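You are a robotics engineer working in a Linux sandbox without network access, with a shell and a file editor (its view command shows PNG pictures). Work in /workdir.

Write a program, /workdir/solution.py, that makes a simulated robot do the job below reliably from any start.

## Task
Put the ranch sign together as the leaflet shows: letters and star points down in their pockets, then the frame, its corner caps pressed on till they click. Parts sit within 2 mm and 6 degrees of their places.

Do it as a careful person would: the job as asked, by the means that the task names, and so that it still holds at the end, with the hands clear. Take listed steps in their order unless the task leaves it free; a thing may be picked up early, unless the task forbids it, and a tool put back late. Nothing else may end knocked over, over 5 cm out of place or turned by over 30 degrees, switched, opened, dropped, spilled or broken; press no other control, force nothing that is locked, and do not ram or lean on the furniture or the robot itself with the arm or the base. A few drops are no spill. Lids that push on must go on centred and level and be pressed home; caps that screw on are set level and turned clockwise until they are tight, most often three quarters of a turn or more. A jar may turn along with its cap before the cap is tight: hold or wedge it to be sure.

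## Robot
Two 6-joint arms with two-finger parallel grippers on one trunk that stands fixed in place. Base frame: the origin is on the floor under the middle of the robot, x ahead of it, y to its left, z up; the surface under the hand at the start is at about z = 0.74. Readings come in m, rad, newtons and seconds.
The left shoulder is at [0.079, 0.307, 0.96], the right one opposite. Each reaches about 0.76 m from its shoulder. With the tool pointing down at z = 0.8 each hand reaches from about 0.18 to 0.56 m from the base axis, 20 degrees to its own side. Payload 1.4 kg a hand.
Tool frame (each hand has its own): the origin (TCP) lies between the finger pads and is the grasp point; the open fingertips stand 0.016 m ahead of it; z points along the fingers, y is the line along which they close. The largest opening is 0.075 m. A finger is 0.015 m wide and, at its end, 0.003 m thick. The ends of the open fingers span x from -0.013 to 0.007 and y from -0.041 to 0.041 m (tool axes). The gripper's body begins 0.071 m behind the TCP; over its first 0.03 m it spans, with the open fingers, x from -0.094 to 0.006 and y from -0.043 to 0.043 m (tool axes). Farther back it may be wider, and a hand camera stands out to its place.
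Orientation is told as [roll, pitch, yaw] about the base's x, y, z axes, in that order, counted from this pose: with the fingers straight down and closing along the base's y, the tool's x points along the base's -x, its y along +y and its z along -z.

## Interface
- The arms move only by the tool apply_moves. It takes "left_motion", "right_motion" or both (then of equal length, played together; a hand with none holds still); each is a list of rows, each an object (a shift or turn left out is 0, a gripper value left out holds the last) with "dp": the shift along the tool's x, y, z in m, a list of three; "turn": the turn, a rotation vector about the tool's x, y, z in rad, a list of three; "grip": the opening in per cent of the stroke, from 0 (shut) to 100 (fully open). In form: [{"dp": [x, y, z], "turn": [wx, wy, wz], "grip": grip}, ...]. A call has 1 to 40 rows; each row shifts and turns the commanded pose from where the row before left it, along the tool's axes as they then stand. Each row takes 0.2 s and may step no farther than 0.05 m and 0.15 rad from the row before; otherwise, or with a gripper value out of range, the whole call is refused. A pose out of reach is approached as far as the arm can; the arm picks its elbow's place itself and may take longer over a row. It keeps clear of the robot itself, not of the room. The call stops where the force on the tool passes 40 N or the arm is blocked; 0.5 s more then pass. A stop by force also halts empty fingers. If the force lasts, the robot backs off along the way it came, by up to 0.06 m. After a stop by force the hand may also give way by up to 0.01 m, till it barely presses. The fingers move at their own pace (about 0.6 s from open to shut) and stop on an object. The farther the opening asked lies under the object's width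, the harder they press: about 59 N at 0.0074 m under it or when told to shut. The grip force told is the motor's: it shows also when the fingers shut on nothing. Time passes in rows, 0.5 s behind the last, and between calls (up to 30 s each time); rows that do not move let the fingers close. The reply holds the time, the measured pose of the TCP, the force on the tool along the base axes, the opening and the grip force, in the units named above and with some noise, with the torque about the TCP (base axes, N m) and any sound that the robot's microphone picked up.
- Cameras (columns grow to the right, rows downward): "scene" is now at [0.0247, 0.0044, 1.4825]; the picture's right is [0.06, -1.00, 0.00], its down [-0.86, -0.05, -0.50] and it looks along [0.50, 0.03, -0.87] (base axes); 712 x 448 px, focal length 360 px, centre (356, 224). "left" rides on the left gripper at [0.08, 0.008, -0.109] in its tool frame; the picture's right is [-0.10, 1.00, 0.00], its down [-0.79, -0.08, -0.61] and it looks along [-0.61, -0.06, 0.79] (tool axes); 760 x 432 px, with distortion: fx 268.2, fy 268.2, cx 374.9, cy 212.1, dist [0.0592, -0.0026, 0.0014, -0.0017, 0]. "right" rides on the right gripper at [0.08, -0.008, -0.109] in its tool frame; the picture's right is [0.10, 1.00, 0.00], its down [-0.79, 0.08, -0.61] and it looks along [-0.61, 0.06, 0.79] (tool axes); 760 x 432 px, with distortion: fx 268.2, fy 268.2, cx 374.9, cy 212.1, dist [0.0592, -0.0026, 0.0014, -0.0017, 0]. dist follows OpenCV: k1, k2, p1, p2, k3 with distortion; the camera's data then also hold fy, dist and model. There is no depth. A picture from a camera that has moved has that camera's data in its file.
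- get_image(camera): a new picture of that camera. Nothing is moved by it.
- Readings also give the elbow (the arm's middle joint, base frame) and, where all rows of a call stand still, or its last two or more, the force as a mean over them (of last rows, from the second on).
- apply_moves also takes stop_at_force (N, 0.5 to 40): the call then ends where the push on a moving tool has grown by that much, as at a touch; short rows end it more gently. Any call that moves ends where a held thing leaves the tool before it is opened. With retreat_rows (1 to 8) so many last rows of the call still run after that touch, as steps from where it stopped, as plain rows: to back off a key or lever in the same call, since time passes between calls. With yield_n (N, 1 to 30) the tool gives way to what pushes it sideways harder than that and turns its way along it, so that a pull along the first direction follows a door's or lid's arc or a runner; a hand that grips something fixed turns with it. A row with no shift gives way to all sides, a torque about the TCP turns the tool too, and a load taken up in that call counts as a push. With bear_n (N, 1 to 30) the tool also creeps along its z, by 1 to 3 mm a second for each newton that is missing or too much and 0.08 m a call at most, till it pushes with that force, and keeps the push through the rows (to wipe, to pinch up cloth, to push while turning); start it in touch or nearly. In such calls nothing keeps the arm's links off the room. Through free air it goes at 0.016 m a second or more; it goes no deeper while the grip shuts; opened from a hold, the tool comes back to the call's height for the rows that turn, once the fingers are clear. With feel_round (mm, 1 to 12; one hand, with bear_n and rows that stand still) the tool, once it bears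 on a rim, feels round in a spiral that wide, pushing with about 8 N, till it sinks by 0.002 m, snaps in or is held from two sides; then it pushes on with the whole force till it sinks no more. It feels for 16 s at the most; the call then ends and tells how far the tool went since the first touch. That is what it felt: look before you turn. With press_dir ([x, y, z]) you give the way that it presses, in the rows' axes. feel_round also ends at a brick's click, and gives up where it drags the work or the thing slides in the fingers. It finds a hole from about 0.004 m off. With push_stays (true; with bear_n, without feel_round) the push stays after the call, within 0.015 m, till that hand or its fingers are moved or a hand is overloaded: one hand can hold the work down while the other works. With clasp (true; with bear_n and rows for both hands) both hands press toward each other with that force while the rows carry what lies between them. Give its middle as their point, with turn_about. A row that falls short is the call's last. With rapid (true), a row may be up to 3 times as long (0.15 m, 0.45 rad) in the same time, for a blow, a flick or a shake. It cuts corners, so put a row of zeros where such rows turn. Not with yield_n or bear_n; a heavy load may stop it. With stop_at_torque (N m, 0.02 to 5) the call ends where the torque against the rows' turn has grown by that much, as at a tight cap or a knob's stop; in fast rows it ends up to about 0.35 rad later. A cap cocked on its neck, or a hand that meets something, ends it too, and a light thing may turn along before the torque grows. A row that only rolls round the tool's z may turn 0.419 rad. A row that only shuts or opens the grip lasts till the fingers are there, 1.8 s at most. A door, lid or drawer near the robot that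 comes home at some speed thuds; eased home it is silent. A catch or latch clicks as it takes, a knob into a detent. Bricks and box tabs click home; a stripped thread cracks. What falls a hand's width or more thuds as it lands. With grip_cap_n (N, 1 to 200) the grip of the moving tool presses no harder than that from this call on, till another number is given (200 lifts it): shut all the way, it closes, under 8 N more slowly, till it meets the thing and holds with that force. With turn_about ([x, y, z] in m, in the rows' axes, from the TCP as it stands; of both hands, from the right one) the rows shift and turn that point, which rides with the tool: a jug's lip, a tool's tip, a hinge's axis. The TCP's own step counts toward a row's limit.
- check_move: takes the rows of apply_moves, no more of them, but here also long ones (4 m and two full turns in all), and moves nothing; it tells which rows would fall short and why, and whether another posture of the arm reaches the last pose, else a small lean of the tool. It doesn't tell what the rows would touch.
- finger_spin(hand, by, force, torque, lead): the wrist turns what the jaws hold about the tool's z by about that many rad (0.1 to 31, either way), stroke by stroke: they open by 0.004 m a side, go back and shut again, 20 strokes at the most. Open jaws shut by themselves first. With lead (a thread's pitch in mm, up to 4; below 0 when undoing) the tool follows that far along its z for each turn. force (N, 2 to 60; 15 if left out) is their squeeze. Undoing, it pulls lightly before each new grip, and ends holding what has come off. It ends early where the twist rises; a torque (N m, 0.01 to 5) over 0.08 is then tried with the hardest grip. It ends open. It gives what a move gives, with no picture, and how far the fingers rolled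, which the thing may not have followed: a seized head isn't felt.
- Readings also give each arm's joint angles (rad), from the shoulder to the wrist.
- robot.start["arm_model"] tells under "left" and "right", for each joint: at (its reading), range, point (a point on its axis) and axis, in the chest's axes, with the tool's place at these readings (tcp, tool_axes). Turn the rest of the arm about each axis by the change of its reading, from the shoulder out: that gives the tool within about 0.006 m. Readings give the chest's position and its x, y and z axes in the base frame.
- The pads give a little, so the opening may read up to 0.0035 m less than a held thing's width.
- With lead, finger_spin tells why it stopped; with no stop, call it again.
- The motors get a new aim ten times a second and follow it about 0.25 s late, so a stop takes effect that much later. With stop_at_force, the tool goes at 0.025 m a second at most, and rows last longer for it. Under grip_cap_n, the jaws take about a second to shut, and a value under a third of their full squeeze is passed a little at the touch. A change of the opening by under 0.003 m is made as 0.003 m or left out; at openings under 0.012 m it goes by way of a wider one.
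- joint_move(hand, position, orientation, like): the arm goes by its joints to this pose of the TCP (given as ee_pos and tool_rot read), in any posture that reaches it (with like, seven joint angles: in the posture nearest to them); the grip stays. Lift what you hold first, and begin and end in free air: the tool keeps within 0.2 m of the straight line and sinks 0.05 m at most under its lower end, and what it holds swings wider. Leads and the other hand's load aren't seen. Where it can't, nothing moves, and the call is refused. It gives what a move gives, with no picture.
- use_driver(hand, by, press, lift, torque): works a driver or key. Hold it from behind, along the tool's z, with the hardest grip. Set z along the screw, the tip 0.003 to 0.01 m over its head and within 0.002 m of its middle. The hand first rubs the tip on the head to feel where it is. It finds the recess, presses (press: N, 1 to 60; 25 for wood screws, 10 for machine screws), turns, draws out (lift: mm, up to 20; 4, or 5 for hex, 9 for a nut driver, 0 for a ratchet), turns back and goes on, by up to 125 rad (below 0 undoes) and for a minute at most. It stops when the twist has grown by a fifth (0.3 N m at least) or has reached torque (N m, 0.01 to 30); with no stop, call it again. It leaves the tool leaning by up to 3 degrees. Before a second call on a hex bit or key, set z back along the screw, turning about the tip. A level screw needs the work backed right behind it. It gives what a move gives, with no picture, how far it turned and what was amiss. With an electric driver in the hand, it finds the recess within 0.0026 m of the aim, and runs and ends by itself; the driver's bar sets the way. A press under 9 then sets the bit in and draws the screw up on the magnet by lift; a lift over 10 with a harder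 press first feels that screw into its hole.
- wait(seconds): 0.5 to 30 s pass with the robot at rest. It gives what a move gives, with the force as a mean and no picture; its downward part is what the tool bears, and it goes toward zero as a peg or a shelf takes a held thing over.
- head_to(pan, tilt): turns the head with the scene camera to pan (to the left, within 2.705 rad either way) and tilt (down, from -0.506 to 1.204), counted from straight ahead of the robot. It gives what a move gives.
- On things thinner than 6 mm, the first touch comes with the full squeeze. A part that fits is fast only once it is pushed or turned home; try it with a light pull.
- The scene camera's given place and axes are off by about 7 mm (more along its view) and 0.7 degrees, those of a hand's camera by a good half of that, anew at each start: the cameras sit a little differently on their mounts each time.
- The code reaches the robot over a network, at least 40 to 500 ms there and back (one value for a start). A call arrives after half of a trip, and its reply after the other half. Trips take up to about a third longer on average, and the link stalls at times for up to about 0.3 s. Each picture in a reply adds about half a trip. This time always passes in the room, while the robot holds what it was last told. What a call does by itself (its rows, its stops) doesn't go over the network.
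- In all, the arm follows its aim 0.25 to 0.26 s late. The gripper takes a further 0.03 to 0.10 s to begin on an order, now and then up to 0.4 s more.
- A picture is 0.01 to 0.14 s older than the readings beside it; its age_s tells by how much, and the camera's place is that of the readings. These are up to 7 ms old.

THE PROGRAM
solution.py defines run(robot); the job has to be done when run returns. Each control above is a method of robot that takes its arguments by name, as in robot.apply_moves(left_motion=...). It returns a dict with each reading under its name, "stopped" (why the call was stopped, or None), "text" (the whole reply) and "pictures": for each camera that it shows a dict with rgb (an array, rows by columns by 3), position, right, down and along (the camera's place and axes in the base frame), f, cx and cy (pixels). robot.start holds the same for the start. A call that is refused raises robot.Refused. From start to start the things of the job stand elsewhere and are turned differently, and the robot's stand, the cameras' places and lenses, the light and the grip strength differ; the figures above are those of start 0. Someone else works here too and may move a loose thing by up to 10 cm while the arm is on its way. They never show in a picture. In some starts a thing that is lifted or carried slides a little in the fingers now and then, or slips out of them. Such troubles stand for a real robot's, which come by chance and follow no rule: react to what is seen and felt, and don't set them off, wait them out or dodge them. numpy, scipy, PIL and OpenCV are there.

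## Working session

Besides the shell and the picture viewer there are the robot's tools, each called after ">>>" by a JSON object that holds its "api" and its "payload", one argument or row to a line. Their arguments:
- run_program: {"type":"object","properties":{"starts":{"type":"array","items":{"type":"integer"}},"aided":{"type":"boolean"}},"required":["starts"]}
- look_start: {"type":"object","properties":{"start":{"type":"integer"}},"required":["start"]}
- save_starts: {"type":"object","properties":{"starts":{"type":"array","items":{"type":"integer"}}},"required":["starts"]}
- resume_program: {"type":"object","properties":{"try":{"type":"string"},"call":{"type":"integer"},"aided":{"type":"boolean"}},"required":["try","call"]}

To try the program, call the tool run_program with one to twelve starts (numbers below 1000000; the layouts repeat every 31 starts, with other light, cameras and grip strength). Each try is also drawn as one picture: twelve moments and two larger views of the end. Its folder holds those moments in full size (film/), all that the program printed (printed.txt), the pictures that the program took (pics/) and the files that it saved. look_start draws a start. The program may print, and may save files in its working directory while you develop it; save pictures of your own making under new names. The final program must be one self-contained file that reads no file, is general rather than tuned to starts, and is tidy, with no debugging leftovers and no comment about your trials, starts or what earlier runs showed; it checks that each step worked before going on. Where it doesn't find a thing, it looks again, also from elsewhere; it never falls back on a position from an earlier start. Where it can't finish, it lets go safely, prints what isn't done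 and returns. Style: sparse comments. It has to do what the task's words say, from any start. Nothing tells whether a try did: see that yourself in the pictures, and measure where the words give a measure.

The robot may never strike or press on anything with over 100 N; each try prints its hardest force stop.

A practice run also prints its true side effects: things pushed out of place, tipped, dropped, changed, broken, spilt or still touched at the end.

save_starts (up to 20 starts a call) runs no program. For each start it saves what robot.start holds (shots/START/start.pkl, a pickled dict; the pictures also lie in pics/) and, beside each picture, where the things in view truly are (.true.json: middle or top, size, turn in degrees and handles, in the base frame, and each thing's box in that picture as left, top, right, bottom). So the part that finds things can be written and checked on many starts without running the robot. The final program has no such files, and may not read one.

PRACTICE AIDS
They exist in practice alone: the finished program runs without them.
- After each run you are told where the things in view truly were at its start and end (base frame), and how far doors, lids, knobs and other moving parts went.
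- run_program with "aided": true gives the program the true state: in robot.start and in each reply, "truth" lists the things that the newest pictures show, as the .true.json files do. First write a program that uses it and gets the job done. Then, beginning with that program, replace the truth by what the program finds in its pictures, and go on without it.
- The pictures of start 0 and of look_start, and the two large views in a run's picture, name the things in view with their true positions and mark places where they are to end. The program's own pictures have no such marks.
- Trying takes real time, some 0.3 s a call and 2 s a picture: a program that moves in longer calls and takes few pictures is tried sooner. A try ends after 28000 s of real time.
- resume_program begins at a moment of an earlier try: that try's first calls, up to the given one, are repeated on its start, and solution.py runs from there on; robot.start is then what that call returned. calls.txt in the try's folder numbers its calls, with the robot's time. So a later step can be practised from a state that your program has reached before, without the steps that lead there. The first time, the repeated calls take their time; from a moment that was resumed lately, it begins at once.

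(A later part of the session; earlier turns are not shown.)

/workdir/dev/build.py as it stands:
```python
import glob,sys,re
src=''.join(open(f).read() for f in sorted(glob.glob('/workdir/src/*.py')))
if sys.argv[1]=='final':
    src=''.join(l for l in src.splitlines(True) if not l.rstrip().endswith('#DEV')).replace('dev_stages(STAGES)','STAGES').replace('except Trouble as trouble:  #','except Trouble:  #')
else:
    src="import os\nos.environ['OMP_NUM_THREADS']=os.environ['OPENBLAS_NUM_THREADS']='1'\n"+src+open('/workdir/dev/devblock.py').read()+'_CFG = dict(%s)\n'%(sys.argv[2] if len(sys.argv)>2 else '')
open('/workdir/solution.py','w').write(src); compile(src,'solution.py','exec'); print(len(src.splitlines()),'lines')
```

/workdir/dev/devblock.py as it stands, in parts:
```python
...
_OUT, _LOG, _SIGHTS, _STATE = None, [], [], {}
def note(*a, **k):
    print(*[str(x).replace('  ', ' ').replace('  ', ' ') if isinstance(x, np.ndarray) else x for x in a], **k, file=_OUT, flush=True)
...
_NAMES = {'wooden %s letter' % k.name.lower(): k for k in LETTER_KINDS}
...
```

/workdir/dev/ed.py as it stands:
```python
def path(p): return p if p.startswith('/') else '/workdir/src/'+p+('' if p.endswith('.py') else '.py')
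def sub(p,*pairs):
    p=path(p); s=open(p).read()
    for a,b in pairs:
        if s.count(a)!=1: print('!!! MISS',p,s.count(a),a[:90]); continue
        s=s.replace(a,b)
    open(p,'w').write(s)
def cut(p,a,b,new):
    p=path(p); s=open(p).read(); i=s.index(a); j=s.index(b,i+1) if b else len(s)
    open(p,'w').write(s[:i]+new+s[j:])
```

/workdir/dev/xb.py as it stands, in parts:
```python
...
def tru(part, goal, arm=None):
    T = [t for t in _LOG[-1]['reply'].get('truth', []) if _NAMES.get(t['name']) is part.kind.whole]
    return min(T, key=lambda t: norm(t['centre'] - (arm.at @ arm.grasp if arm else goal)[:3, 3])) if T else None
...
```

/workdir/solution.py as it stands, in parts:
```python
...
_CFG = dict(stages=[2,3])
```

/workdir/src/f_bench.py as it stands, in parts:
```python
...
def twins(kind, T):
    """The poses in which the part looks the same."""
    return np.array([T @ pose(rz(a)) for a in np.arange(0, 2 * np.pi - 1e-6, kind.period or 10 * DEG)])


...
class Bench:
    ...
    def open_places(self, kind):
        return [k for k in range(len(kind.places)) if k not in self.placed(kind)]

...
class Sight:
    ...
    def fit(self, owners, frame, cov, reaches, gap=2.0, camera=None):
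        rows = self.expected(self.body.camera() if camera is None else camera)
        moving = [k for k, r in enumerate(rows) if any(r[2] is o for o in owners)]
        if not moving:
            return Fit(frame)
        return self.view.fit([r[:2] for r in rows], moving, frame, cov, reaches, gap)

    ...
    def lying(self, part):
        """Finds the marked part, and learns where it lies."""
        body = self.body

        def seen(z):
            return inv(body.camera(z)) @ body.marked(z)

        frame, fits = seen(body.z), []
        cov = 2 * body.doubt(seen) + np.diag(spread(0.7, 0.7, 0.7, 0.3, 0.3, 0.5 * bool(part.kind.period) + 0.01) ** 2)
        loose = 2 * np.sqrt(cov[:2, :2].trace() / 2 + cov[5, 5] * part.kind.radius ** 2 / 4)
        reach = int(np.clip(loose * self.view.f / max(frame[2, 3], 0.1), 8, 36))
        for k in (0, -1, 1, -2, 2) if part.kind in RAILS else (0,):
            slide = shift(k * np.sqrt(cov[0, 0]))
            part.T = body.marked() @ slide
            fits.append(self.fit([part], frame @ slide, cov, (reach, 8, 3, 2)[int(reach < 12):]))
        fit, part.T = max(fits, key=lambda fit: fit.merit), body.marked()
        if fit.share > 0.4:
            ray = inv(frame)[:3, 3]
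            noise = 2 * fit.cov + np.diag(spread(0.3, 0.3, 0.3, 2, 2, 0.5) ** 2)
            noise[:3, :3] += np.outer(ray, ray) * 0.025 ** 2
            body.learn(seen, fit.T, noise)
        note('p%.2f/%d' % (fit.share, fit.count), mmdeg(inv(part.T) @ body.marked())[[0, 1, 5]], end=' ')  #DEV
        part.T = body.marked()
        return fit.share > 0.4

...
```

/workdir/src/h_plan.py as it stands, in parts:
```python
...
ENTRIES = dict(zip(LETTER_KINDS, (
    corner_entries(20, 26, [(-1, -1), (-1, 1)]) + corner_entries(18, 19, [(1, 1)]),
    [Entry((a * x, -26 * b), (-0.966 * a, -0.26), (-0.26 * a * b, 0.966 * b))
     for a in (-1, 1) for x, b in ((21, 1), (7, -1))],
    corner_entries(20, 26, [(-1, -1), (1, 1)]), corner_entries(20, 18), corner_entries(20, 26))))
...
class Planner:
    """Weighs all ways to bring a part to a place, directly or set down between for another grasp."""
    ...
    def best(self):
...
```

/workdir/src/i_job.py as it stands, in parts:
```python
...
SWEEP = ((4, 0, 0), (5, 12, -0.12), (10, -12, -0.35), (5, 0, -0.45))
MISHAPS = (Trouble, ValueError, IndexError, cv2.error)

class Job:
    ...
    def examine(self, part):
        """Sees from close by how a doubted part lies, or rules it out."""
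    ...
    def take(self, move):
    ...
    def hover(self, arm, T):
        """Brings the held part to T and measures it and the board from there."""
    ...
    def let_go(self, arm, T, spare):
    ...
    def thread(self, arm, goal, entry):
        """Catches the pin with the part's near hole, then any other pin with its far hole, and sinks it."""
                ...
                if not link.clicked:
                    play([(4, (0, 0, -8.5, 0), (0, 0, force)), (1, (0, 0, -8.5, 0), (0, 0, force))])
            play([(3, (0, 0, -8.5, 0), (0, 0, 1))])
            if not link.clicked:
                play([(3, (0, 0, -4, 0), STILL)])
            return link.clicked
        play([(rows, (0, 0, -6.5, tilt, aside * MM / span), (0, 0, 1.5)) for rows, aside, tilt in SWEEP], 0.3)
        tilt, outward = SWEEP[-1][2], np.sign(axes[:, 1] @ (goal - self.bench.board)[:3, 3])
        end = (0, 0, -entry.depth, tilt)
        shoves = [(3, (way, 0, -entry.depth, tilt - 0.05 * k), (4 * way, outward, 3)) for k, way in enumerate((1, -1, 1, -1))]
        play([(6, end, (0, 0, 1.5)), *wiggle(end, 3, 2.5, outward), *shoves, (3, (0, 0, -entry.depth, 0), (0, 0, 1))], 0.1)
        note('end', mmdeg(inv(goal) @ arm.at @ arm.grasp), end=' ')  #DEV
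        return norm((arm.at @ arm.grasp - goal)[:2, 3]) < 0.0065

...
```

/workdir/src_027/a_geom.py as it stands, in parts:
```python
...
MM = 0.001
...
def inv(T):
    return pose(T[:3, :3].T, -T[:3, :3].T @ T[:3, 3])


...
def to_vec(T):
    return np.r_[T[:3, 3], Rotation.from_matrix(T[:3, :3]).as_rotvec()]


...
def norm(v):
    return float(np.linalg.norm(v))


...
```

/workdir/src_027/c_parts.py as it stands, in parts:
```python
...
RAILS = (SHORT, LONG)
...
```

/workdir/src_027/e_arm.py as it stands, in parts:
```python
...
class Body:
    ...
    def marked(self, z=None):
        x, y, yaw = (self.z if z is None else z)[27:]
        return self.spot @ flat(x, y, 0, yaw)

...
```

```bash
cd /workdir/dev; cat > e1.py <<'EOF'
from ed import *
sub('f_bench',("""        if fit.share > 0.4:
            ray =""","""        found = fit.merit > 0.47 if part.kind in RAILS else fit.share > 0.4
        if found:
            ray ="""),("""        part.T = body.marked()
        return fit.share > 0.4
""","""        part.T = body.marked()
        return found
"""))
EOF
PYTHONPATH=. python e1.py; python build.py dev; cp -r ../src ../src_031
```

```text
2296 lines
```

>>> {"api": "run_program", "payload": {
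  "starts": [56,58,61,67,82,193],
  "aided": true
}}

```text
start 56: the program ran to its end; ended at 969 s after 440 calls; force stops 0; side effects: none; picture: runs/031_start56/film.png
truly, at the start (base frame, m): wooden r letter middle [0.484, -0.343, 0.749], turned -73.0 degrees; wooden a letter middle [0.689, -0.205, 0.749], turned -137.0 degrees; wooden n letter middle [0.248, 0.08, 0.749], turned -161.0 degrees; wooden c letter middle [0.357, -0.118, 0.749], turned -33.0 degrees; wooden h letter middle [0.312, -0.269, 0.749], turned 121.0 degrees; star point middle [0.474, -0.089, 0.751], turned -57.0 degrees; star point middle [0.524, -0.172, 0.751], turned -65.0 degrees; star point middle [0.351, -0.382, 0.751], turned -30.0 degrees; star point middle [0.694, -0.343, 0.751], turned 90.0 degrees; star point middle [0.416, -0.221, 0.751], turned 36.0 degrees; short frame rail middle [0.478, 0.408, 0.748], turned 173.0 degrees; long frame rail middle [0.417, 0.492, 0.748], turned -7.0 degrees; short frame rail middle [0.422, 0.666, 0.748], turned -24.0 degrees; long frame rail middle [0.508, 0.555, 0.748], turned 1.0 degrees; corner cap middle [0.588, 0.204, 0.748], turned -62.0 degrees; corner cap middle [0.23, -0.103, 0.748], turned 23.0 degrees
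truly, at the end (base frame, m): wooden r letter middle [0.381, 0.252, 0.762], turned -90.0 degrees; wooden a letter middle [0.382, 0.201, 0.762], turned -90.0 degrees; wooden n letter middle [0.381, 0.15, 0.762], turned -90.0 degrees; wooden c letter middle [0.381, 0.099, 0.762], turned -89.0 degrees; wooden h letter middle [0.381, 0.048, 0.762], turned 90.0 degrees; star point middle [0.494, 0.15, 0.764], turned -90.0 degrees; star point middle [0.474, 0.122, 0.764], turned -162.0 degrees; star point middle [0.442, 0.133, 0.764], turned 126.0 degrees; star point middle [0.442, 0.167, 0.764], turned 54.0 degrees; star point middle [0.474, 0.178, 0.764], turned -17.0 degrees; short frame rail middle [0.436, 0.001, 0.766], turned -180.0 degrees; long frame rail middle [0.539, 0.15, 0.766], turned -90.0 degrees; short frame rail middle [0.435, 0.299, 0.766], turned 0.0 degrees; long frame rail middle [0.332, 0.15, 0.766], turned -90.0 degrees; corner cap middle [0.332, 0.299, 0.783], turned 117.0 degrees; corner cap middle [0.538, 0.299, 0.783], turned 24.0 degrees

start 58: the program ran to its end; ended at 1079 s after 467 calls; force stops 0; side effects: none; picture: runs/031_start58/film.png
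truly, at the start (base frame, m): wooden r letter middle [0.23, -0.151, 0.749], turned -144.0 degrees; wooden a letter middle [0.318, -0.383, 0.749], turned -92.0 degrees; wooden n letter middle [0.422, -0.304, 0.749], turned 152.0 degrees; wooden c letter middle [0.468, -0.145, 0.749], turned -82.0 degrees; wooden h letter middle [0.24, -0.252, 0.749], turned -51.0 degrees; star point middle [0.619, -0.337, 0.751], turned 113.0 degrees; star point middle [0.553, -0.037, 0.751], turned -82.0 degrees; star point middle [0.495, -0.242, 0.751], turned -84.0 degrees; star point middle [0.408, -0.418, 0.751], turned -36.0 degrees; star point middle [0.475, -0.419, 0.751], turned -26.0 degrees; short frame rail middle [0.43, 0.332, 0.748], turned -6.0 degrees; long frame rail middle [0.411, 0.443, 0.748], turned -1.0 degrees; short frame rail middle [0.399, 0.388, 0.748], turned 0.0 degrees; long frame rail middle [0.399, 0.579, 0.748], turned 6.0 degrees; corner cap middle [0.525, -0.186, 0.748], turned 158.0 degrees; corner cap middle [0.567, -0.164, 0.748], turned 180.0 degrees
truly, at the end (base frame, m): wooden r letter middle [0.331, 0.202, 0.762], turned -90.0 degrees; wooden a letter middle [0.332, 0.151, 0.762], turned -90.0 degrees; wooden n letter middle [0.332, 0.1, 0.762], turned 90.0 degrees; wooden c letter middle [0.332, 0.049, 0.762], turned -90.0 degrees; wooden h letter middle [0.332, -0.002, 0.762], turned 90.0 degrees; star point middle [0.425, 0.072, 0.764], turned -163.0 degrees; star point middle [0.444, 0.1, 0.764], turned -89.0 degrees; star point middle [0.424, 0.127, 0.764], turned -18.0 degrees; star point middle [0.393, 0.117, 0.764], turned 54.0 degrees; star point middle [0.392, 0.083, 0.764], turned 126.0 degrees; short frame rail middle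 [0.386, 0.249, 0.766], turned 0.0 degrees; long frame rail middle [0.489, 0.101, 0.766], turned -90.0 degrees; short frame rail middle [0.386, -0.049, 0.766], turned 0.0 degrees; long frame rail middle [0.282, 0.1, 0.766], turned -90.0 degrees; corner cap middle [0.489, -0.049, 0.783], turned -3.0 degrees; corner cap middle [0.283, 0.249, 0.783], turned -101.0 degrees

start 61: the program ran to its end; ended at 977 s after 469 calls; force stops 0; side effects: none; picture: runs/031_start61/film.png
truly, at the start (base frame, m): wooden r letter middle [0.398, -0.303, 0.749], turned 11.0 degrees; wooden a letter middle [0.425, -0.189, 0.749], turned 153.0 degrees; wooden n letter middle [0.398, -0.411, 0.749], turned -20.0 degrees; wooden c letter middle [0.291, -0.224, 0.749], turned -169.0 degrees; wooden h letter middle [0.69, -0.281, 0.749], turned -127.0 degrees; star point middle [0.487, -0.128, 0.751], turned 179.0 degrees; star point middle [0.601, -0.081, 0.751], turned -84.0 degrees; star point middle [0.304, -0.407, 0.751], turned -82.0 degrees; star point middle [0.275, -0.142, 0.751], turned 165.0 degrees; star point middle [0.361, -0.114, 0.751], turned -53.0 degrees; short frame rail middle [0.376, 0.332, 0.748], turned -12.0 degrees; long frame rail middle [0.399, 0.411, 0.748], turned 6.0 degrees; long frame rail middle [0.408, 0.492, 0.748], turned -6.0 degrees; corner cap middle [0.63, -0.177, 0.748], turned -33.0 degrees; corner cap middle [0.507, -0.258, 0.748], turned 109.0 degrees; corner cap middle [0.539, -0.362, 0.748], turned 131.0 degrees
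truly, at the end (base frame, m): wooden r letter middle [0.382, 0.202, 0.762], turned -90.0 degrees; wooden a letter middle [0.382, 0.151, 0.762], turned -90.0 degrees; wooden n letter middle [0.382, 0.1, 0.762], turned 90.0 degrees; wooden c letter middle [0.382, 0.049, 0.762], turned -90.0 degrees; wooden h letter middle [0.382, -0.002, 0.762], turned 90.0 degrees; star point middle [0.475, 0.072, 0.764], turned -162.0 degrees; star point middle [0.495, 0.1, 0.764], turned -90.0 degrees; star point middle [0.443, 0.117, 0.764], turned 54.0 degrees; star point middle [0.474, 0.128, 0.764], turned -18.0 degrees; star point middle [0.442, 0.083, 0.764], turned 125.0 degrees; short frame rail middle [0.436, 0.249, 0.766], turned 0.0 degrees; long frame rail middle [0.333, 0.1, 0.766], turned -90.0 degrees; short frame rail middle [0.436, -0.049, 0.766], turned 0.0 degrees; long frame rail middle [0.539, 0.101, 0.766], turned -90.0 degrees; corner cap middle [0.333, 0.249, 0.783], turned 33.0 degrees; corner cap middle [0.333, -0.049, 0.783], turned 51.0 degrees

start 67: the program ran to its end; ended at 1068 s after 503 calls; force stops 0; side effects: none; picture: runs/031_start67/film.png
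truly, at the start (base frame, m): wooden r letter middle [0.386, -0.212, 0.749], turned -158.0 degrees; wooden a letter middle [0.476, -0.068, 0.749], turned -81.0 degrees; wooden n letter middle [0.35, -0.11, 0.749], turned -165.0 degrees; wooden c letter middle [0.306, -0.027, 0.749], turned 82.0 degrees; wooden h letter middle [0.383, -0.343, 0.749], turned -90.0 degrees; star point middle [0.447, -0.188, 0.751], turned -20.0 degrees; star point middle [0.526, -0.2, 0.751], turned 61.0 degrees; star point middle [0.485, -0.395, 0.751], turned -66.0 degrees; star point middle [0.306, -0.265, 0.751], turned 103.0 degrees; star point middle [0.552, -0.082, 0.751], turned 154.0 degrees; short frame rail middle [0.409, 0.371, 0.748], turned 168.0 degrees; long frame rail middle [0.59, 0.517, 0.748], turned 2.0 degrees; short frame rail middle [0.496, 0.464, 0.748], turned 1.0 degrees; long frame rail middle [0.642, 0.625, 0.748], turned -2.0 degrees; corner cap middle [0.602, -0.195, 0.748], turned 109.0 degrees; corner cap middle [0.784, -0.182, 0.748], turned 14.0 degrees
truly, at the end (base frame, m): wooden r letter middle [0.431, 0.252, 0.762], turned -90.0 degrees; wooden a letter middle [0.431, 0.201, 0.762], turned -90.0 degrees; wooden n letter middle [0.431, 0.15, 0.762], turned -90.0 degrees; wooden c letter middle [0.431, 0.099, 0.762], turned -90.0 degrees; wooden h letter middle [0.431, 0.048, 0.762], turned -90.0 degrees; star point middle [0.523, 0.123, 0.764], turned -163.0 degrees; star point middle [0.544, 0.15, 0.764], turned -89.0 degrees; star point middle [0.491, 0.167, 0.764], turned 54.0 degrees; star point middle [0.524, 0.177, 0.764], turned -18.0 degrees; star point middle [0.491, 0.132, 0.764], turned 126.0 degrees; short frame rail middle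 [0.485, 0.299, 0.766], turned 180.0 degrees; long frame rail middle [0.381, 0.15, 0.766], turned -90.0 degrees; short frame rail middle [0.484, 0.001, 0.766], turned 0.0 degrees; long frame rail middle [0.588, 0.149, 0.766], turned -90.0 degrees; corner cap middle [0.587, 0.001, 0.783], turned 139.0 degrees; corner cap middle [0.588, 0.299, 0.783], turned 111.0 degrees

start 82: the program ran to its end; ended at 1345 s after 543 calls; force stops 0; side effects: none; picture: runs/031_start82/film.png
truly, at the start (base frame, m): wooden r letter middle [0.327, -0.141, 0.749], turned 166.0 degrees; wooden a letter middle [0.346, -0.313, 0.749], turned 53.0 degrees; wooden n letter middle [0.305, 0.046, 0.749], turned -142.0 degrees; wooden c letter middle [0.348, -0.067, 0.749], turned 3.0 degrees; wooden h letter middle [0.324, -0.231, 0.749], turned -122.0 degrees; star point middle [0.522, -0.317, 0.751], turned 83.0 degrees; star point middle [0.461, -0.233, 0.751], turned 145.0 degrees; star point middle [0.68, -0.155, 0.751], turned -154.0 degrees; star point middle [0.72, -0.304, 0.751], turned -62.0 degrees; star point middle [0.415, -0.085, 0.751], turned -168.0 degrees; short frame rail middle [0.413, 0.394, 0.748], turned -176.0 degrees; long frame rail middle [0.484, 0.5, 0.748], turned 4.0 degrees; short frame rail middle [0.513, 0.443, 0.748], turned -2.0 degrees; long frame rail middle [0.572, 0.61, 0.748], turned 158.0 degrees; corner cap middle [0.516, -0.109, 0.748], turned 5.0 degrees; corner cap middle [0.659, 0.111, 0.748], turned 70.0 degrees
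truly, at the end (base frame, m): wooden r letter middle [0.432, 0.251, 0.762], turned -90.0 degrees; wooden a letter middle [0.431, 0.2, 0.762], turned -90.0 degrees; wooden n letter middle [0.432, 0.149, 0.762], turned -90.0 degrees; wooden c letter middle [0.432, 0.099, 0.762], turned -90.0 degrees; wooden h letter middle [0.432, 0.047, 0.762], turned -90.0 degrees; star point middle [0.525, 0.121, 0.764], turned -162.0 degrees; star point middle [0.525, 0.177, 0.764], turned -18.0 degrees; star point middle [0.492, 0.166, 0.764], turned 54.0 degrees; star point middle [0.492, 0.133, 0.764], turned 126.0 degrees; star point middle [0.545, 0.149, 0.764], turned -90.0 degrees; short frame rail middle [0.486, 0.298, 0.766], turned 180.0 degrees; long frame rail middle [0.382, 0.149, 0.766], turned -90.0 degrees; short frame rail middle [0.485, 0.0, 0.766], turned 0.0 degrees; long frame rail middle [0.588, 0.149, 0.766], turned 90.0 degrees; corner cap middle [0.588, 0.0, 0.783], turned 36.0 degrees; corner cap middle [0.383, 0.298, 0.783], turned 10.0 degrees

start 193: the program ran to its end; ended at 965 s after 486 calls; force stops 0; side effects: none; picture: runs/031_start193/film.png
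truly, at the start (base frame, m): wooden r letter middle [0.413, -0.292, 0.749], turned 48.0 degrees; wooden a letter middle [0.439, -0.409, 0.749], turned 34.0 degrees; wooden n letter middle [0.361, -0.05, 0.749], turned -119.0 degrees; wooden c letter middle [0.357, 0.044, 0.749], turned -167.0 degrees; wooden h letter middle [0.688, -0.403, 0.749], turned 134.0 degrees; star point middle [0.765, -0.179, 0.751], turned -49.0 degrees; star point middle [0.617, -0.119, 0.751], turned -107.0 degrees; star point middle [0.558, -0.291, 0.751], turned -22.0 degrees; star point middle [0.482, -0.139, 0.751], turned -11.0 degrees; star point middle [0.421, -0.18, 0.751], turned -130.0 degrees; short frame rail middle [0.595, 0.332, 0.748], turned -4.0 degrees; long frame rail middle [0.582, 0.448, 0.748], turned -3.0 degrees; short frame rail middle [0.488, 0.4, 0.748], turned 1.0 degrees; long frame rail middle [0.675, 0.596, 0.748], turned -40.0 degrees; corner cap middle [0.627, -0.354, 0.748], turned -20.0 degrees; corner cap middle [0.641, -0.205, 0.748], turned 15.0 degrees
truly, at the end (base frame, m): wooden r letter middle [0.48, 0.202, 0.762], turned -90.0 degrees; wooden a letter middle [0.48, 0.151, 0.762], turned -90.0 degrees; wooden n letter middle [0.481, 0.1, 0.762], turned -90.0 degrees; wooden c letter middle [0.48, 0.049, 0.762], turned -90.0 degrees; wooden h letter middle [0.48, -0.002, 0.762], turned -90.0 degrees; star point middle [0.573, 0.073, 0.764], turned -161.0 degrees; star point middle [0.573, 0.127, 0.764], turned -18.0 degrees; star point middle [0.541, 0.083, 0.764], turned 126.0 degrees; star point middle [0.541, 0.117, 0.764], turned 55.0 degrees; star point middle [0.593, 0.1, 0.764], turned -91.0 degrees; short frame rail middle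 [0.535, 0.249, 0.766], turned 0.0 degrees; long frame rail middle [0.431, 0.1, 0.766], turned -90.0 degrees; short frame rail middle [0.534, -0.049, 0.766], turned 0.0 degrees; long frame rail middle [0.638, 0.1, 0.766], turned -90.0 degrees; corner cap middle [0.638, 0.249, 0.783], turned -31.0 degrees; corner cap middle [0.637, -0.049, 0.783], turned 35.0 degrees
```

```bash
cd /workdir; for r in runs/031_*; do echo "$r snaps $(grep -o 'HEARD[^(#]*' $r/out.txt | sort | uniq -c | tr '\n' ';' | cut -c1-200) $(cat $r/printed.txt | head -3)"; grep -o "FAIL\|TROUBLE.*\|LOOSE.*\|RULED.*\|STOP.*\|TAMP\|SKEW\|DRAG [a-zA-Z ]*\|search.*" $r/out.txt | sort | uniq -c | tr '\n' ';' | cut -c1-700; echo; done; ls runs/031_start56 runs/031_start56/film
```

```text
runs/031_start193 snaps       4 HEARD snap ; 
      1 DRAG long rail left ;      1 DRAG star point right ;      1 SKEW;

runs/031_start56 snaps       4 HEARD snap ; 

runs/031_start58 snaps       4 HEARD snap ; 
      1 LOOSE long rail TRUTH z0.770 tilt 2;      2 LOOSE long rail TRUTH z0.770 tilt 7;      2 TAMP;      1 TROUBLE the fingers don't get down round the part;

runs/031_start61 snaps       4 HEARD snap ; 
      1 FAIL;      2 TROUBLE the fingers didn't close on the part;

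runs/031_start67 snaps       4 HEARD snap ; 
      2 DRAG cap right ;      1 TROUBLE the part isn't where it was;

runs/031_start82 snaps       4 HEARD snap ; 
      1 DRAG star point right ;      3 FAIL;      1 LOOSE long rail TRUTH z0.770 tilt 6;      2 LOOSE long rail TRUTH z0.770 tilt 7;      2 TAMP;      1 TROUBLE the part doesn't go in;      1 TROUBLE the part isn't where it was;

runs/031_start56:
calls.txt
film
film.png
log.pkl
out.txt
pics
printed.txt
solution.py

runs/031_start56/film:
00_0s.png
01_35s.png
02_73s.png
03_119s.png
04_179s.png
05_256s.png
06_337s.png
07_469s.png
08_649s.png
09_729s.png
10_849s.png
11_969s.png
```

View /workdir/runs/031_start82/film.png

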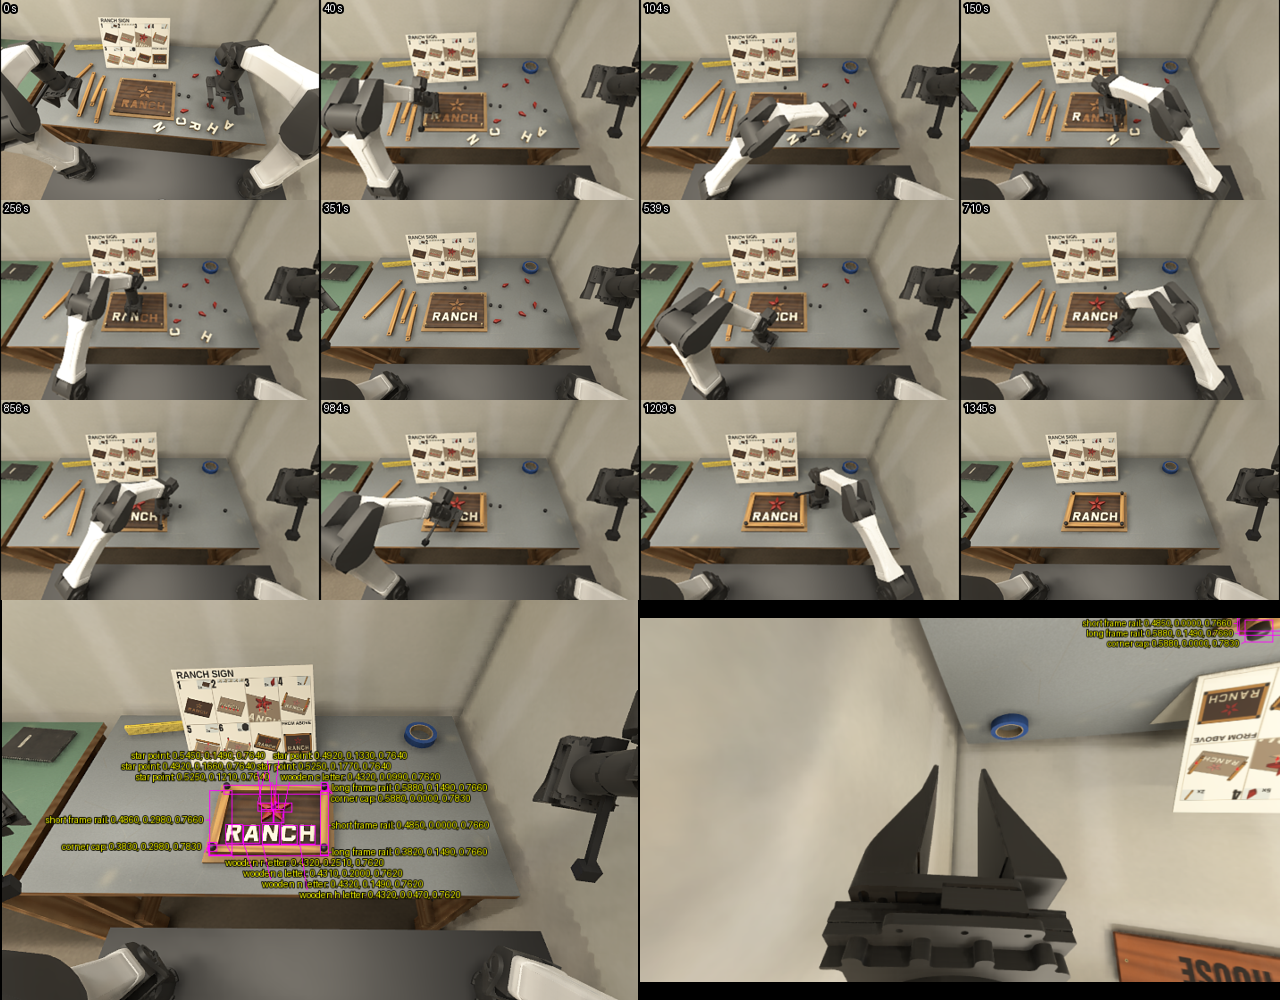

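```bash
cd /workdir; grep -n -A16 -m1 "long rail left" runs/031_start58/out.txt | cut -c1-300; echo; sed -n '/long rail left/,/cap /p' runs/031_start82/out.txt | cut -c1-300 | head -60
```

```text
58:582 long rail left lean 0 to 0 #266 b0.73/793 d1.2 p0.98/347 [2.5 0.9 0.3] #268 p0.82/244 [-0.1 0.1 0.1] miss [ 0.3 -0.5 -0.8] w0.0 w-0.4 
59-  try 0 (via 21 0 ) #273 b0.67/1156 d3.9 h0.65|0.66 [ 0.4 -0.2 -0.4 -0.3 0.2 -0.2] (-6.8 -0.1 -0.5) (-3.3 -0.9 -0.5) S(2.7 0.2 -6.3) (1.5 0.3 -13.9) (1.3 1.0 -10.1) (-0.9 1.6 -13.6) end [-1.1 2.1 -0.1 0.5 1.1 0.1] HOME
60-#283 b0.63/1245 d2.2 s0.88/281 rise 4.3 #285 b0.70/1114 d1.9 s0.54/516 rise -0.2 inspected long rail 1 1
61-#287 b0.49/452 d1.4 s0.45/419 rise -0.5 inspected long rail 1 1
62-  LEFT True TRUTH z0.766 tilt 0
63-638 long rail left lean -15 to 1 #289 b0.83/185 d1.5 p0.99/252 [ 2.6 2.3 -0.3] #291 p0.85/208 [ 0.1 -0.3 -0.1] miss [ 0.5 -1.1 -0.8] w0.0 w-0.4 
64-  try 0 #296 b0.69/1397 d0.8 h0.40|0.39 [ 1.7 -0.2 -1.9 0.1 2.7 0.5] (-5.3 0.6 -0.5) S(2.5 0.5 -2.9) (1.3 0.3 -9.7) (-0.2 0.3 -9.8) (-0.1 1.1 -15.7) end [-0.2 0.9 0.1 0.4 0.3 -0.1] HOME
65-#305 b0.71/1478 d1.6 s0.78/199 rise 1.4   LEFT True TRUTH z0.770 tilt 2
66-#307 b0.68/1315 d0.8 s0.88/489 rise 9.1 inspected long rail 0 1
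67-#310 b0.49/1105 d1.2 s0.59/553 rise 6.4 inspected long rail 0 1
68-LOOSE long rail TRUTH z0.770 tilt 2
69-#312 b0.53/538 d3.7 s0.64/502 rise -0.4 inspected long rail 1 1
70-#314 b0.67/1397 d1.0 s0.60/370 rise -0.4 inspected long rail 1 1
71-708 EXAMINE long rail [0.284 0.109] #316 b0.57/1066 d0.9 r [(0.9, 0)] is 0 TRUTH z0.770 tilt 2
72-712 TAMP left 0 [0.4 1.5 0. 0. 0. 0.1] #319 b0.64/1293 d1.1 TRUTH z0.770 tilt 7
73-#324 b0.67/1316 d0.9 s0.88/470 rise 10.8 inspected long rail 0 1
74-#327 b0.45/1029 d0.2 s0.83/778 rise 9.8 inspected long rail 0 1

886 long rail left lean 0 to 1 #360 b0.78/955 d1.8 p0.95/289 [-0.1 -0.7 0.1] #362 p0.87/235 [0. 0.1 0. ] miss [-3. -2.4 -0.9] miss [0.7 0.3 0.5] w-0.2 w-0.7 
  try 0 #368 b0.67/1194 d0.7 h0.74 [-0.9 0.1 -0. -0.1 -0.5 -0.2] (-4.4 -1.7 -0.5) S(3.8 -1.4 -0.2) (1.3 0.7 -7.3) (0.9 1.2 -6.9) (-0.7 2.0 -7.5) end [-0.9 2.7 6.3 0.3 1. 0.2] HOME
#377 b0.63/1217 d3.0 s0.80/239 rise 6.9 #379 b0.51/890 d1.5 s0.67/631 rise 10.5 inspected long rail 0 1
#381 b0.54/1112 d1.6 s0.66/662 rise 9.5 inspected long rail 0 1
LOOSE long rail TRUTH z0.770 tilt 6
  LEFT False TRUTH z0.770 tilt 6
946 EXAMINE long rail [0.39 0.139] #383 b0.66/1067 d1.2 r [(0.67, 0)] is 0 TRUTH z0.770 tilt 6
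952 TAMP left 0 [-1. 2.9 0. 0. 0. -0.4] #385 b0.62/1130 d1.3 TRUTH z0.770 tilt 7
#390 b0.50/878 d1.4 s0.66/626 rise 10.6 inspected long rail 0 1
#392 b0.55/1139 d1.5 s0.67/681 rise 9.5 inspected long rail 0 1
LOOSE long rail TRUTH z0.770 tilt 7
980 EXAMINE long rail [0.39 0.139] #394 b0.64/1037 d1.3 r [(0.63, 0)] lean 0.61 8 is 0 TRUTH z0.770 tilt 7
984 TAMP left 0 [-0.8 3.1 0. 0. 0. -0.3] #396 b0.64/1159 d1.0 TRUTH z0.770 tilt 7
#401 b0.51/892 d1.1 s0.67/634 rise 10.7 inspected long rail 0 1
#403 b0.55/1132 d1.5 s0.64/646 rise 9.5 inspected long rail 0 1
LOOSE long rail TRUTH z0.770 tilt 7
1012 EXAMINE long rail [0.39 0.139] #405 b0.65/1042 d1.2 r [(0.64, 0)] lean 0.61 8 is 0 TRUTH z0.770 tilt 7
1016 long rail left lean 20 to 0 #407 b0.82/680 d1.3 p0.94/405 [ 0.9 4.3 -0.3] #409 p0.88/373 [-0.3 -0.1 -0.1] miss [-1.5 -0.6 -1.1] w-0.2 w-0.7 
  try 3 (via 21 0 ) #414 b0.55/919 d2.3 h0.67|0.69 [-3.3 -0. 0.3 -0.2 0.2 0.2] (-5.7 -2.4 -2.0) (-2.6 -0.3 -2.3) S(4.9 -0.3 -1.6) (2.1 1.2 -17.3) (2.8 1.6 -12.6) (-0.3 2.0 -15.2) end [-0.5 2.9 -1.4 5.2 1. 0. ] HOME
#424 b0.67/1316 d1.2 s0.92/378 rise 0.1   LEFT True TRUTH z0.766 tilt 0
1068 long rail right lean 0 to 1 #427 b0.59/1259 d2.7 p0.92/259 [-4.4 2.9 0.2] #429 p0.53/123 [0. 0. 0.] miss [-1.5 -0.4 0.4] w-0.2 w-0.7 
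  try 0 #435 b0.70/1295 d3.2 h0.74 [-3.1 0.1 0.6 0.1 0.7 0.1] (-5.4 0.4 0.2) S(2.6 2.1 -7.6) (0.9 0.7 -14.9) (0.7 0.2 -10.1) (-1.2 -1.5 -14.7) end [-1.4 -2. -0.6 -0.9 1. -0.1] HOME
#444 b0.63/1399 d2.1 s0.88/263 rise -2.3   LEFT True TRUTH z0.766 tilt 0
#446 b0.74/1258 d2.6 s0.61/216 rise 0.1 inspected long rail 1 1
#448 b0.55/1282 d2.2 s0.65/712 rise -0.7 inspected long rail 1 1
#450 b0.47/890 d3.9 s0.46/455 rise 0.1 inspected long rail 1 1
#452 b0.64/1314 d2.7 s0.56/420 rise 0.2 inspected long rail 1 1
look [0.491 0.138] 18 2 True []
1146 cap left lean 35 to 0 #457 b0.55/382 d5.1 p0.95/54 [ 0.3 1.4 -0. ] #459 p0.90/18 [-0.3 -0.2 -0. ] miss [-2.1 -0.5 -2. ] miss [-0.5 0.5 0.3] w-0.6 w-1.0 
```

```bash
cd /workdir/dev; cat xb.py; cat x5.py; cat build.py; sed -n '58,95p' ../runs/031_start58/out.txt | tail -22 | cut -c1-260
```

```text
# python xb.py RUN N expfile ["cfg"] : solution.py that restores the state of sight N and runs exp(job, arm, part)
import glob,sys,pickle,base64
run,n,exp=sys.argv[1],int(sys.argv[2]),sys.argv[3]
S=pickle.load(open(f'/workdir/runs/{run}/log.pkl','rb'))['sights']
s=[s for s in S if s['n']==n][0]
s={k:(v.tolist() if hasattr(v,'tolist') else v) for k,v in s.items()}; s['parts']=[(a,T.tolist(),None if p is None else int(p)) for a,T,p in s['parts']]
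src=''.join(open(f).read() for f in sorted(glob.glob('/workdir/src/*.py')))
src="import os\nos.environ['OMP_NUM_THREADS']=os.environ['OPENBLAS_NUM_THREADS']='1'\n"+src+open('/workdir/dev/devblock.py').read()+'_CFG = dict(%s)\n'%(sys.argv[4] if len(sys.argv)>4 else '')
src+='_S = %r\n'%s+'''
def _run(robot):
    s = {k: np.array(v) if isinstance(v, list) and k != 'parts' else v for k, v in _S.items()}
    job = Job(robot); b = job.bench = Bench(s['board'])
    for k, T, place in s['parts']:
        p = Part((KINDS + TUMBLED)[k], np.array(T)); p.place = place; p.sure = True; b.parts.append(p)
    arm = job.busy = [a for a in job.arms if a.side == s['side']][0]; job.ready.add(arm)
    arm.body.z, arm.body.P, arm.body.spot = s['z'], s['P'], s['spot']
    arm.grasp, arm.taken, arm.held = s['grasp'], s['taken'], None if s['held'] is None else b.parts[s['held']]
    arm.jump(shift(z=0.004) @ arm.at)
    exp(job, arm, arm.held)
def tru(part, goal, arm=None):
    T = [t for t in _LOG[-1]['reply'].get('truth', []) if _NAMES.get(t['name']) is part.kind.whole]
    return min(T, key=lambda t: norm(t['centre'] - (arm.at @ arm.grasp if arm else goal)[:3, 3])) if T else None
'''+open(exp).read()
open('/workdir/solution.py','w').write(src); compile(src,'solution.py','exec'); print('resume at',n-1)
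def exp(job, arm, part):
    global SWEEP
    rng = np.random.default_rng(_CFG.get('seed', 0)); kind = part.kind; now = arm.at @ arm.grasp
    place, goal = min(((k, T) for k in job.bench.open_places(kind) for T in twins(kind, job.bench.goal(kind, k))), key=lambda r: norm(to_vec(inv(r[1]) @ now)))
    entry = ENTRIES[kind][0]; V = _CFG.get('sweeps', [SWEEP]); res = []
    for trial in range(_CFG.get('n', 12)):
        SWEEP = V[trial % len(V)]
        if trial % len(V) == 0: yaw, pitch = rng.choice((-1, 1)) * rng.uniform(0.4, 1) * _CFG.get('yaw', 7) * MM / -entry.point[0] / 2, rng.uniform(-1.5, 1.5) * DEG
        job.hover(arm, goal @ entry.hover)
        arm.grasp = arm.grasp @ shift(*entry.point) @ pose(rz(yaw) @ ry(pitch)) @ shift(*-entry.point)
        n0 = len(_LOG)
        ok = job.thread(arm, goal, entry)
        tr = [min([t for t in l['reply']['truth'] if _NAMES.get(t['name']) is kind], key=lambda t: norm(t['centre'] - goal[:3, 3])) for l in _LOG[-3:]]
        job.let_go(arm, goal, 0.005)
        t = tru(part, goal)
        note('\nRESULT', trial % len(V), 'yaw %.1f pitch %.1f' % (yaw * -entry.point[0] * 2e3, pitch / DEG), ok, [(u['centre'], u['tilt']) for u in tr], t['centre'][2], t['tilt'])
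        job.examine(part)
        if part not in job.bench.parts: break
        move = Planner(job.bench, job.arms, part, job.sour).best()
        job.take(move); arm = move.arm; goal = move.end; entry = move.entries[0]
        if move.place is None: break
import glob,sys,re
src=''.join(open(f).read() for f in sorted(glob.glob('/workdir/src/*.py')))
if sys.argv[1]=='final':
    src=''.join(l for l in src.splitlines(True) if not l.rstrip().endswith('#DEV')).replace('dev_stages(STAGES)','STAGES').replace('except Trouble as trouble:  #','except Trouble:  #')
else:
    src="import os\nos.environ['OMP_NUM_THREADS']=os.environ['OPENBLAS_NUM_THREADS']='1'\n"+src+open('/workdir/dev/devblock.py').read()+'_CFG = dict(%s)\n'%(sys.argv[2] if len(sys.argv)>2 else '')
open('/workdir/solution.py','w').write(src); compile(src,'solution.py','exec'); print(len(src.splitlines()),'lines')
#327 b0.45/1029 d0.2 s0.83/778 rise 9.8 inspected long rail 0 1
LOOSE long rail TRUTH z0.770 tilt 7
750 EXAMINE long rail [0.284 0.108] #329 b0.56/1032 d2.7 r [(0.97, 0)] is 0 TRUTH z0.770 tilt 7
754 TAMP left 0 [2.6 2.5 0. 0. 0. 0.3] #332 b0.62/1278 d0.9 TRUTH z0.770 tilt 7
#337 b0.67/1332 d1.0 s0.89/504 rise 11.0 inspected long rail 0 1
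#340 b0.46/1024 d0.2 s0.74/693 rise 9.4 inspected long rail 0 1
LOOSE long rail TRUTH z0.770 tilt 7
793 EXAMINE long rail [0.284 0.109] #342 b0.58/1036 d2.9 r [(0.97, 0)] is 0 TRUTH z0.770 tilt 7
797 long rail left lean 0 to 1 #345 b0.58/1248 d0.9 p0.99/233 [ 0.1 -1.6 -0.3] #347 p0.66/129 [-0.5 0. 0. ] miss [-0.3 -1.2 0.4] w0.0 w-0.8 
  try 0 #353 b0.61/1223 d1.2 h0.63|0.61 [ 3.3 -0.2 0.5 0.3 -0.4 -0.3] (-5.9 0.6 -0.3) S(3.6 -0.1 -1.3) (2.3 0.1 -8.8) (2.2 -0.1 -7.9) (0.6 0.3 -15.8) end [ 0.6 1.1 -0.1 0.6 0.3 0.2] HOME
#362 b0.57/1259 d1.2 s0.74/240 rise 0.0   LEFT True TRUTH z0.766 tilt 0
#364 b0.74/1425 d0.3 s0.90/479 rise 0.5 inspected long rail 1 1
#366 b0.51/809 d1.8 s0.88/810 rise -2.8 inspected long rail 1 1
#368 b0.68/1048 d2.6 s0.51/488 rise -0.1 inspected long rail 1 1
#370 b0.49/469 d1.4 s0.44/417 rise -0.5 inspected long rail 1 1
look [0.386 0.109] 18 2 True []
871 cap right lean 0 to 1 #375 b0.71/1151 d1.1 p1.00/55 [ 0. -1.1 -0. ] #377 p0.80/47 [0. 0.1 0. ] miss [-0.6 1.3 -0.3] w-0.7 w-1.1 
  try 1 #382 b0.60/1254 d0.4 h0.58|0.60 [-0.4 0.2 -0.8 -0. -0.2 -0. ] (-5.5 0.7 0.4) S(0.9 0.6 -2.6) HEARD snap (-0.6 0.3 -7.1) (-1.9 0.8 -7.1) HOME
  LEFT True 
903 cap right lean 0 to 2 #391 b0.65/499 d2.7 p0.94/51 [-0.6 -0.2 0. ] #393 p0.61/37 [-0.2 -0.1 0. ] miss [-2.4 1.1 -0.9] miss [ 2.4 0.4 -0.6] w-0.7 w-1.4 
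  try 1 #399 b0.88/693 d4.1 h0.62|0.76 SLID [-2.2 0.4 0.2 -0.6 8. 0.5]  [0. 0. 0. 0. 0. 0.] (-3.0 1.1 0.2) S(2.3 -0.3 -2.9) (-0.3 0.5 -6.9) (-1.2 -0.2 -9.1) (-2.5 -0.0 -10.9) HEARD snap (-3.3 -2.4 -15.3) (-3.2 1.0 -8.1) HOME
  LEFT True TRUTH z0.783 tilt 0
```

```bash
cd /workdir/runs; grep -h RESULT 02[2-5]_start62/out.txt 028_start53/out.txt | cut -c1-170 | sed 's/np.float64//g' | awk '{print}' | tail -40; grep -h "_CFG = " 028_start53/solution.py 025_start62/solution.py
```

```text
RESULT 0 yaw 3.9 pitch -1.4 True [([0.385, 0.296, 0.786], 3), ([0.385, 0.298, 0.786], 2), ([0.385, 0.299, 0.768], 1)] 0.766 0
RESULT 1 yaw 3.9 pitch -1.4 True [([0.386, 0.296, 0.787], 3), ([0.386, 0.299, 0.776], 0), ([0.385, 0.299, 0.767], 0)] 0.766 0
RESULT 0 yaw 2.9 pitch 0.9 True [([0.386, 0.297, 0.789], 4), ([0.386, 0.298, 0.786], 3), ([0.385, 0.299, 0.768], 1)] 0.766 0
RESULT 1 yaw 2.9 pitch 0.9 True [([0.386, 0.296, 0.787], 4), ([0.386, 0.299, 0.779], 1), ([0.385, 0.299, 0.767], 1)] 0.766 0
RESULT 0 yaw 5.3 pitch 0.7 True [([0.386, 0.295, 0.787], 4), ([0.386, 0.299, 0.785], 2), ([0.385, 0.299, 0.768], 1)] 0.766 0
RESULT 1 yaw 5.3 pitch 0.7 True [([0.386, 0.295, 0.786], 4), ([0.386, 0.299, 0.778], 1), ([0.385, 0.299, 0.766], 1)] 0.766 0
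RESULT 0 yaw 5.1 pitch 1.3 True [([0.386, 0.296, 0.787], 4), ([0.386, 0.298, 0.786], 2), ([0.385, 0.299, 0.767], 1)] 0.766 0
RESULT 1 yaw 5.1 pitch 1.3 True [([0.385, 0.295, 0.789], 5), ([0.386, 0.299, 0.779], 1), ([0.385, 0.299, 0.769], 1)] 0.766 0
RESULT 0 yaw -2.8 pitch 1.1 True [([0.385, 0.301, 0.782], 5), ([0.385, 0.299, 0.781], 5), ([0.385, 0.299, 0.773], 3)] 0.766 0
RESULT 1 yaw -2.8 pitch 1.1 True [([0.385, 0.299, 0.788], 5), ([0.386, 0.298, 0.779], 0), ([0.385, 0.299, 0.77], 2)] 0.766 0
_CFG = dict(n=12,sweeps=[((4,0,0),(4,11,0),(9,-11,0),(4,0,0)),((4,0,0),(5,12,-0.12),(10,-12,-0.35),(5,0,-0.45))])
_CFG = dict()
```

```bash
cd /workdir/dev; cat > e1.py <<'EOF'
from ed import *
sub('i_job',("""        end = (0, 0, -entry.depth, tilt)
        shoves = [(3, (way, 0, -entry.depth, tilt - 0.05 * k), (4 * way, outward, 3)) for k, way in enumerate((1, -1, 1, -1))]
""","""        yaw = outward * SPLAY / span
        end = (0, 0, -entry.depth, tilt, yaw)
        shoves = [(3, (way, 0, -entry.depth, tilt - 0.05 * k, yaw), (4 * way, outward, 3))
                  for k, way in enumerate((1, -1, 1, -1))]
"""),("MISHAPS = (","SPLAY = 0.0\nMISHAPS = ("))
EOF
PYTHONPATH=. python e1.py
cat > x6.py <<'EOF'
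def exp(job, arm, part):
    global SPLAY
    rng = np.random.default_rng(_CFG.get('seed', 0)); kind = part.kind; now = arm.at @ arm.grasp
    place, goal = min(((k, T) for k in job.bench.open_places(kind) for T in twins(kind, job.bench.goal(kind, k))), key=lambda r: norm(to_vec(inv(r[1]) @ now)))
    entry = ENTRIES[kind][_CFG.get('entry', 0)]; V = _CFG['splays']
    for trial in range(_CFG.get('n', 12)):
        SPLAY = V[trial % len(V)] * MM
        job.hover(arm, goal @ entry.hover)
        ok = job.thread(arm, goal, entry)
        tr = [min([t for t in l['reply']['truth'] if _NAMES.get(t['name']) is kind], key=lambda t: norm(t['centre'] - goal[:3, 3])) for l in _LOG[-2:]]
        job.let_go(arm, goal, 0.005)
        t = tru(part, goal)
        note('\nRESULT', SPLAY * 1e3, ok, [(u['centre'][2], u['tilt']) for u in tr], t['centre'][2], t['tilt'])
        job.examine(part)
        if part not in job.bench.parts: break
        move = Planner(job.bench, job.arms, part, job.sour).best()
        job.take(move); arm = move.arm; goal = move.end; entry = move.entries[0]
        if move.place is None: break
EOF
python xb.py 031_start58 296 x6.py "n=18,splays=[-5,0,5]"
```

```text
resume at 295
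```

>>> {"api": "resume_program", "payload": {
  "try": "031_start58",
  "call": 295,
  "aided": true
}}

```text
start 58: the program ran to its end; ended at 1544 s after 400 calls; force stops 0; side effects: ranch long1 is still touched; picture: runs/032_start58/film.png
truly, at the start (base frame, m): wooden r letter middle [0.23, -0.151, 0.749], turned -144.0 degrees; wooden a letter middle [0.318, -0.383, 0.749], turned -92.0 degrees; wooden n letter middle [0.422, -0.304, 0.749], turned 152.0 degrees; wooden c letter middle [0.468, -0.145, 0.749], turned -82.0 degrees; wooden h letter middle [0.24, -0.252, 0.749], turned -51.0 degrees; star point middle [0.619, -0.337, 0.751], turned 113.0 degrees; star point middle [0.553, -0.037, 0.751], turned -82.0 degrees; star point middle [0.495, -0.242, 0.751], turned -84.0 degrees; star point middle [0.408, -0.418, 0.751], turned -36.0 degrees; star point middle [0.475, -0.419, 0.751], turned -26.0 degrees; short frame rail middle [0.43, 0.332, 0.748], turned -6.0 degrees; long frame rail middle [0.411, 0.443, 0.748], turned -1.0 degrees; short frame rail middle [0.399, 0.388, 0.748], turned 0.0 degrees; long frame rail middle [0.399, 0.579, 0.748], turned 6.0 degrees; corner cap middle [0.525, -0.186, 0.748], turned 158.0 degrees; corner cap middle [0.567, -0.164, 0.748], turned 180.0 degrees
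truly, at the end (base frame, m): wooden r letter middle [0.332, 0.201, 0.762], turned -90.0 degrees; wooden a letter middle [0.331, 0.151, 0.762], turned -90.0 degrees; wooden n letter middle [0.332, 0.1, 0.762], turned 90.0 degrees; wooden c letter middle [0.332, 0.049, 0.762], turned -90.0 degrees; wooden h letter middle [0.332, -0.002, 0.762], turned 90.0 degrees; star point middle [0.425, 0.072, 0.764], turned -163.0 degrees; star point middle [0.444, 0.1, 0.764], turned -89.0 degrees; star point middle [0.424, 0.127, 0.764], turned -17.0 degrees; star point middle [0.393, 0.117, 0.764], turned 54.0 degrees; star point middle [0.392, 0.083, 0.764], turned 126.0 degrees; short frame rail middle [0.386, 0.249, 0.766], turned 0.0 degrees; long frame rail middle [0.489, 0.1, 0.766], turned -90.0 degrees; short frame rail middle [0.386, -0.049, 0.766], turned 0.0 degrees; long frame rail middle [0.282, 0.1, 0.766], turned -90.0 degrees; corner cap middle [0.525, -0.186, 0.748], turned 158.0 degrees; corner cap middle [0.567, -0.164, 0.748], turned 180.0 degrees
```

```bash
cd /workdir/runs; grep -h RESULT 032_start58/out.txt | sed 's/np.float64//g' | sort -s -k2,2n | cut -c1-120
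```

```text
RESULT -5.0 True [(0.772, 1), (0.771, 2)] 0.766 0
RESULT -5.0 True [(0.769, 1), (0.768, 1)] 0.766 0
RESULT -5.0 True [(0.768, 1), (0.767, 0)] 0.766 0
RESULT -5.0 True [(0.77, 1), (0.767, 1)] 0.766 0
RESULT -5.0 True [(0.77, 1), (0.766, 0)] 0.766 0
RESULT -5.0 True [(0.77, 1), (0.766, 0)] 0.766 0
RESULT 0.0 False [(0.775, 3), (0.784, 2)] 0.766 0
RESULT 0.0 True [(0.769, 1), (0.766, 0)] 0.766 0
RESULT 0.0 True [(0.769, 1), (0.767, 0)] 0.766 0
RESULT 0.0 True [(0.769, 1), (0.767, 1)] 0.766 0
RESULT 0.0 True [(0.773, 1), (0.766, 0)] 0.766 0
RESULT 0.0 True [(0.773, 1), (0.77, 2)] 0.766 0
RESULT 5.0 True [(0.77, 1), (0.767, 0)] 0.766 0
RESULT 5.0 True [(0.77, 1), (0.766, 1)] 0.766 0
RESULT 5.0 True [(0.771, 0), (0.766, 0)] 0.766 0
RESULT 5.0 True [(0.77, 1), (0.767, 1)] 0.766 0
RESULT 5.0 True [(0.772, 1), (0.766, 0)] 0.766 0
RESULT 5.0 True [(0.772, 1), (0.768, 1)] 0.766 0
```

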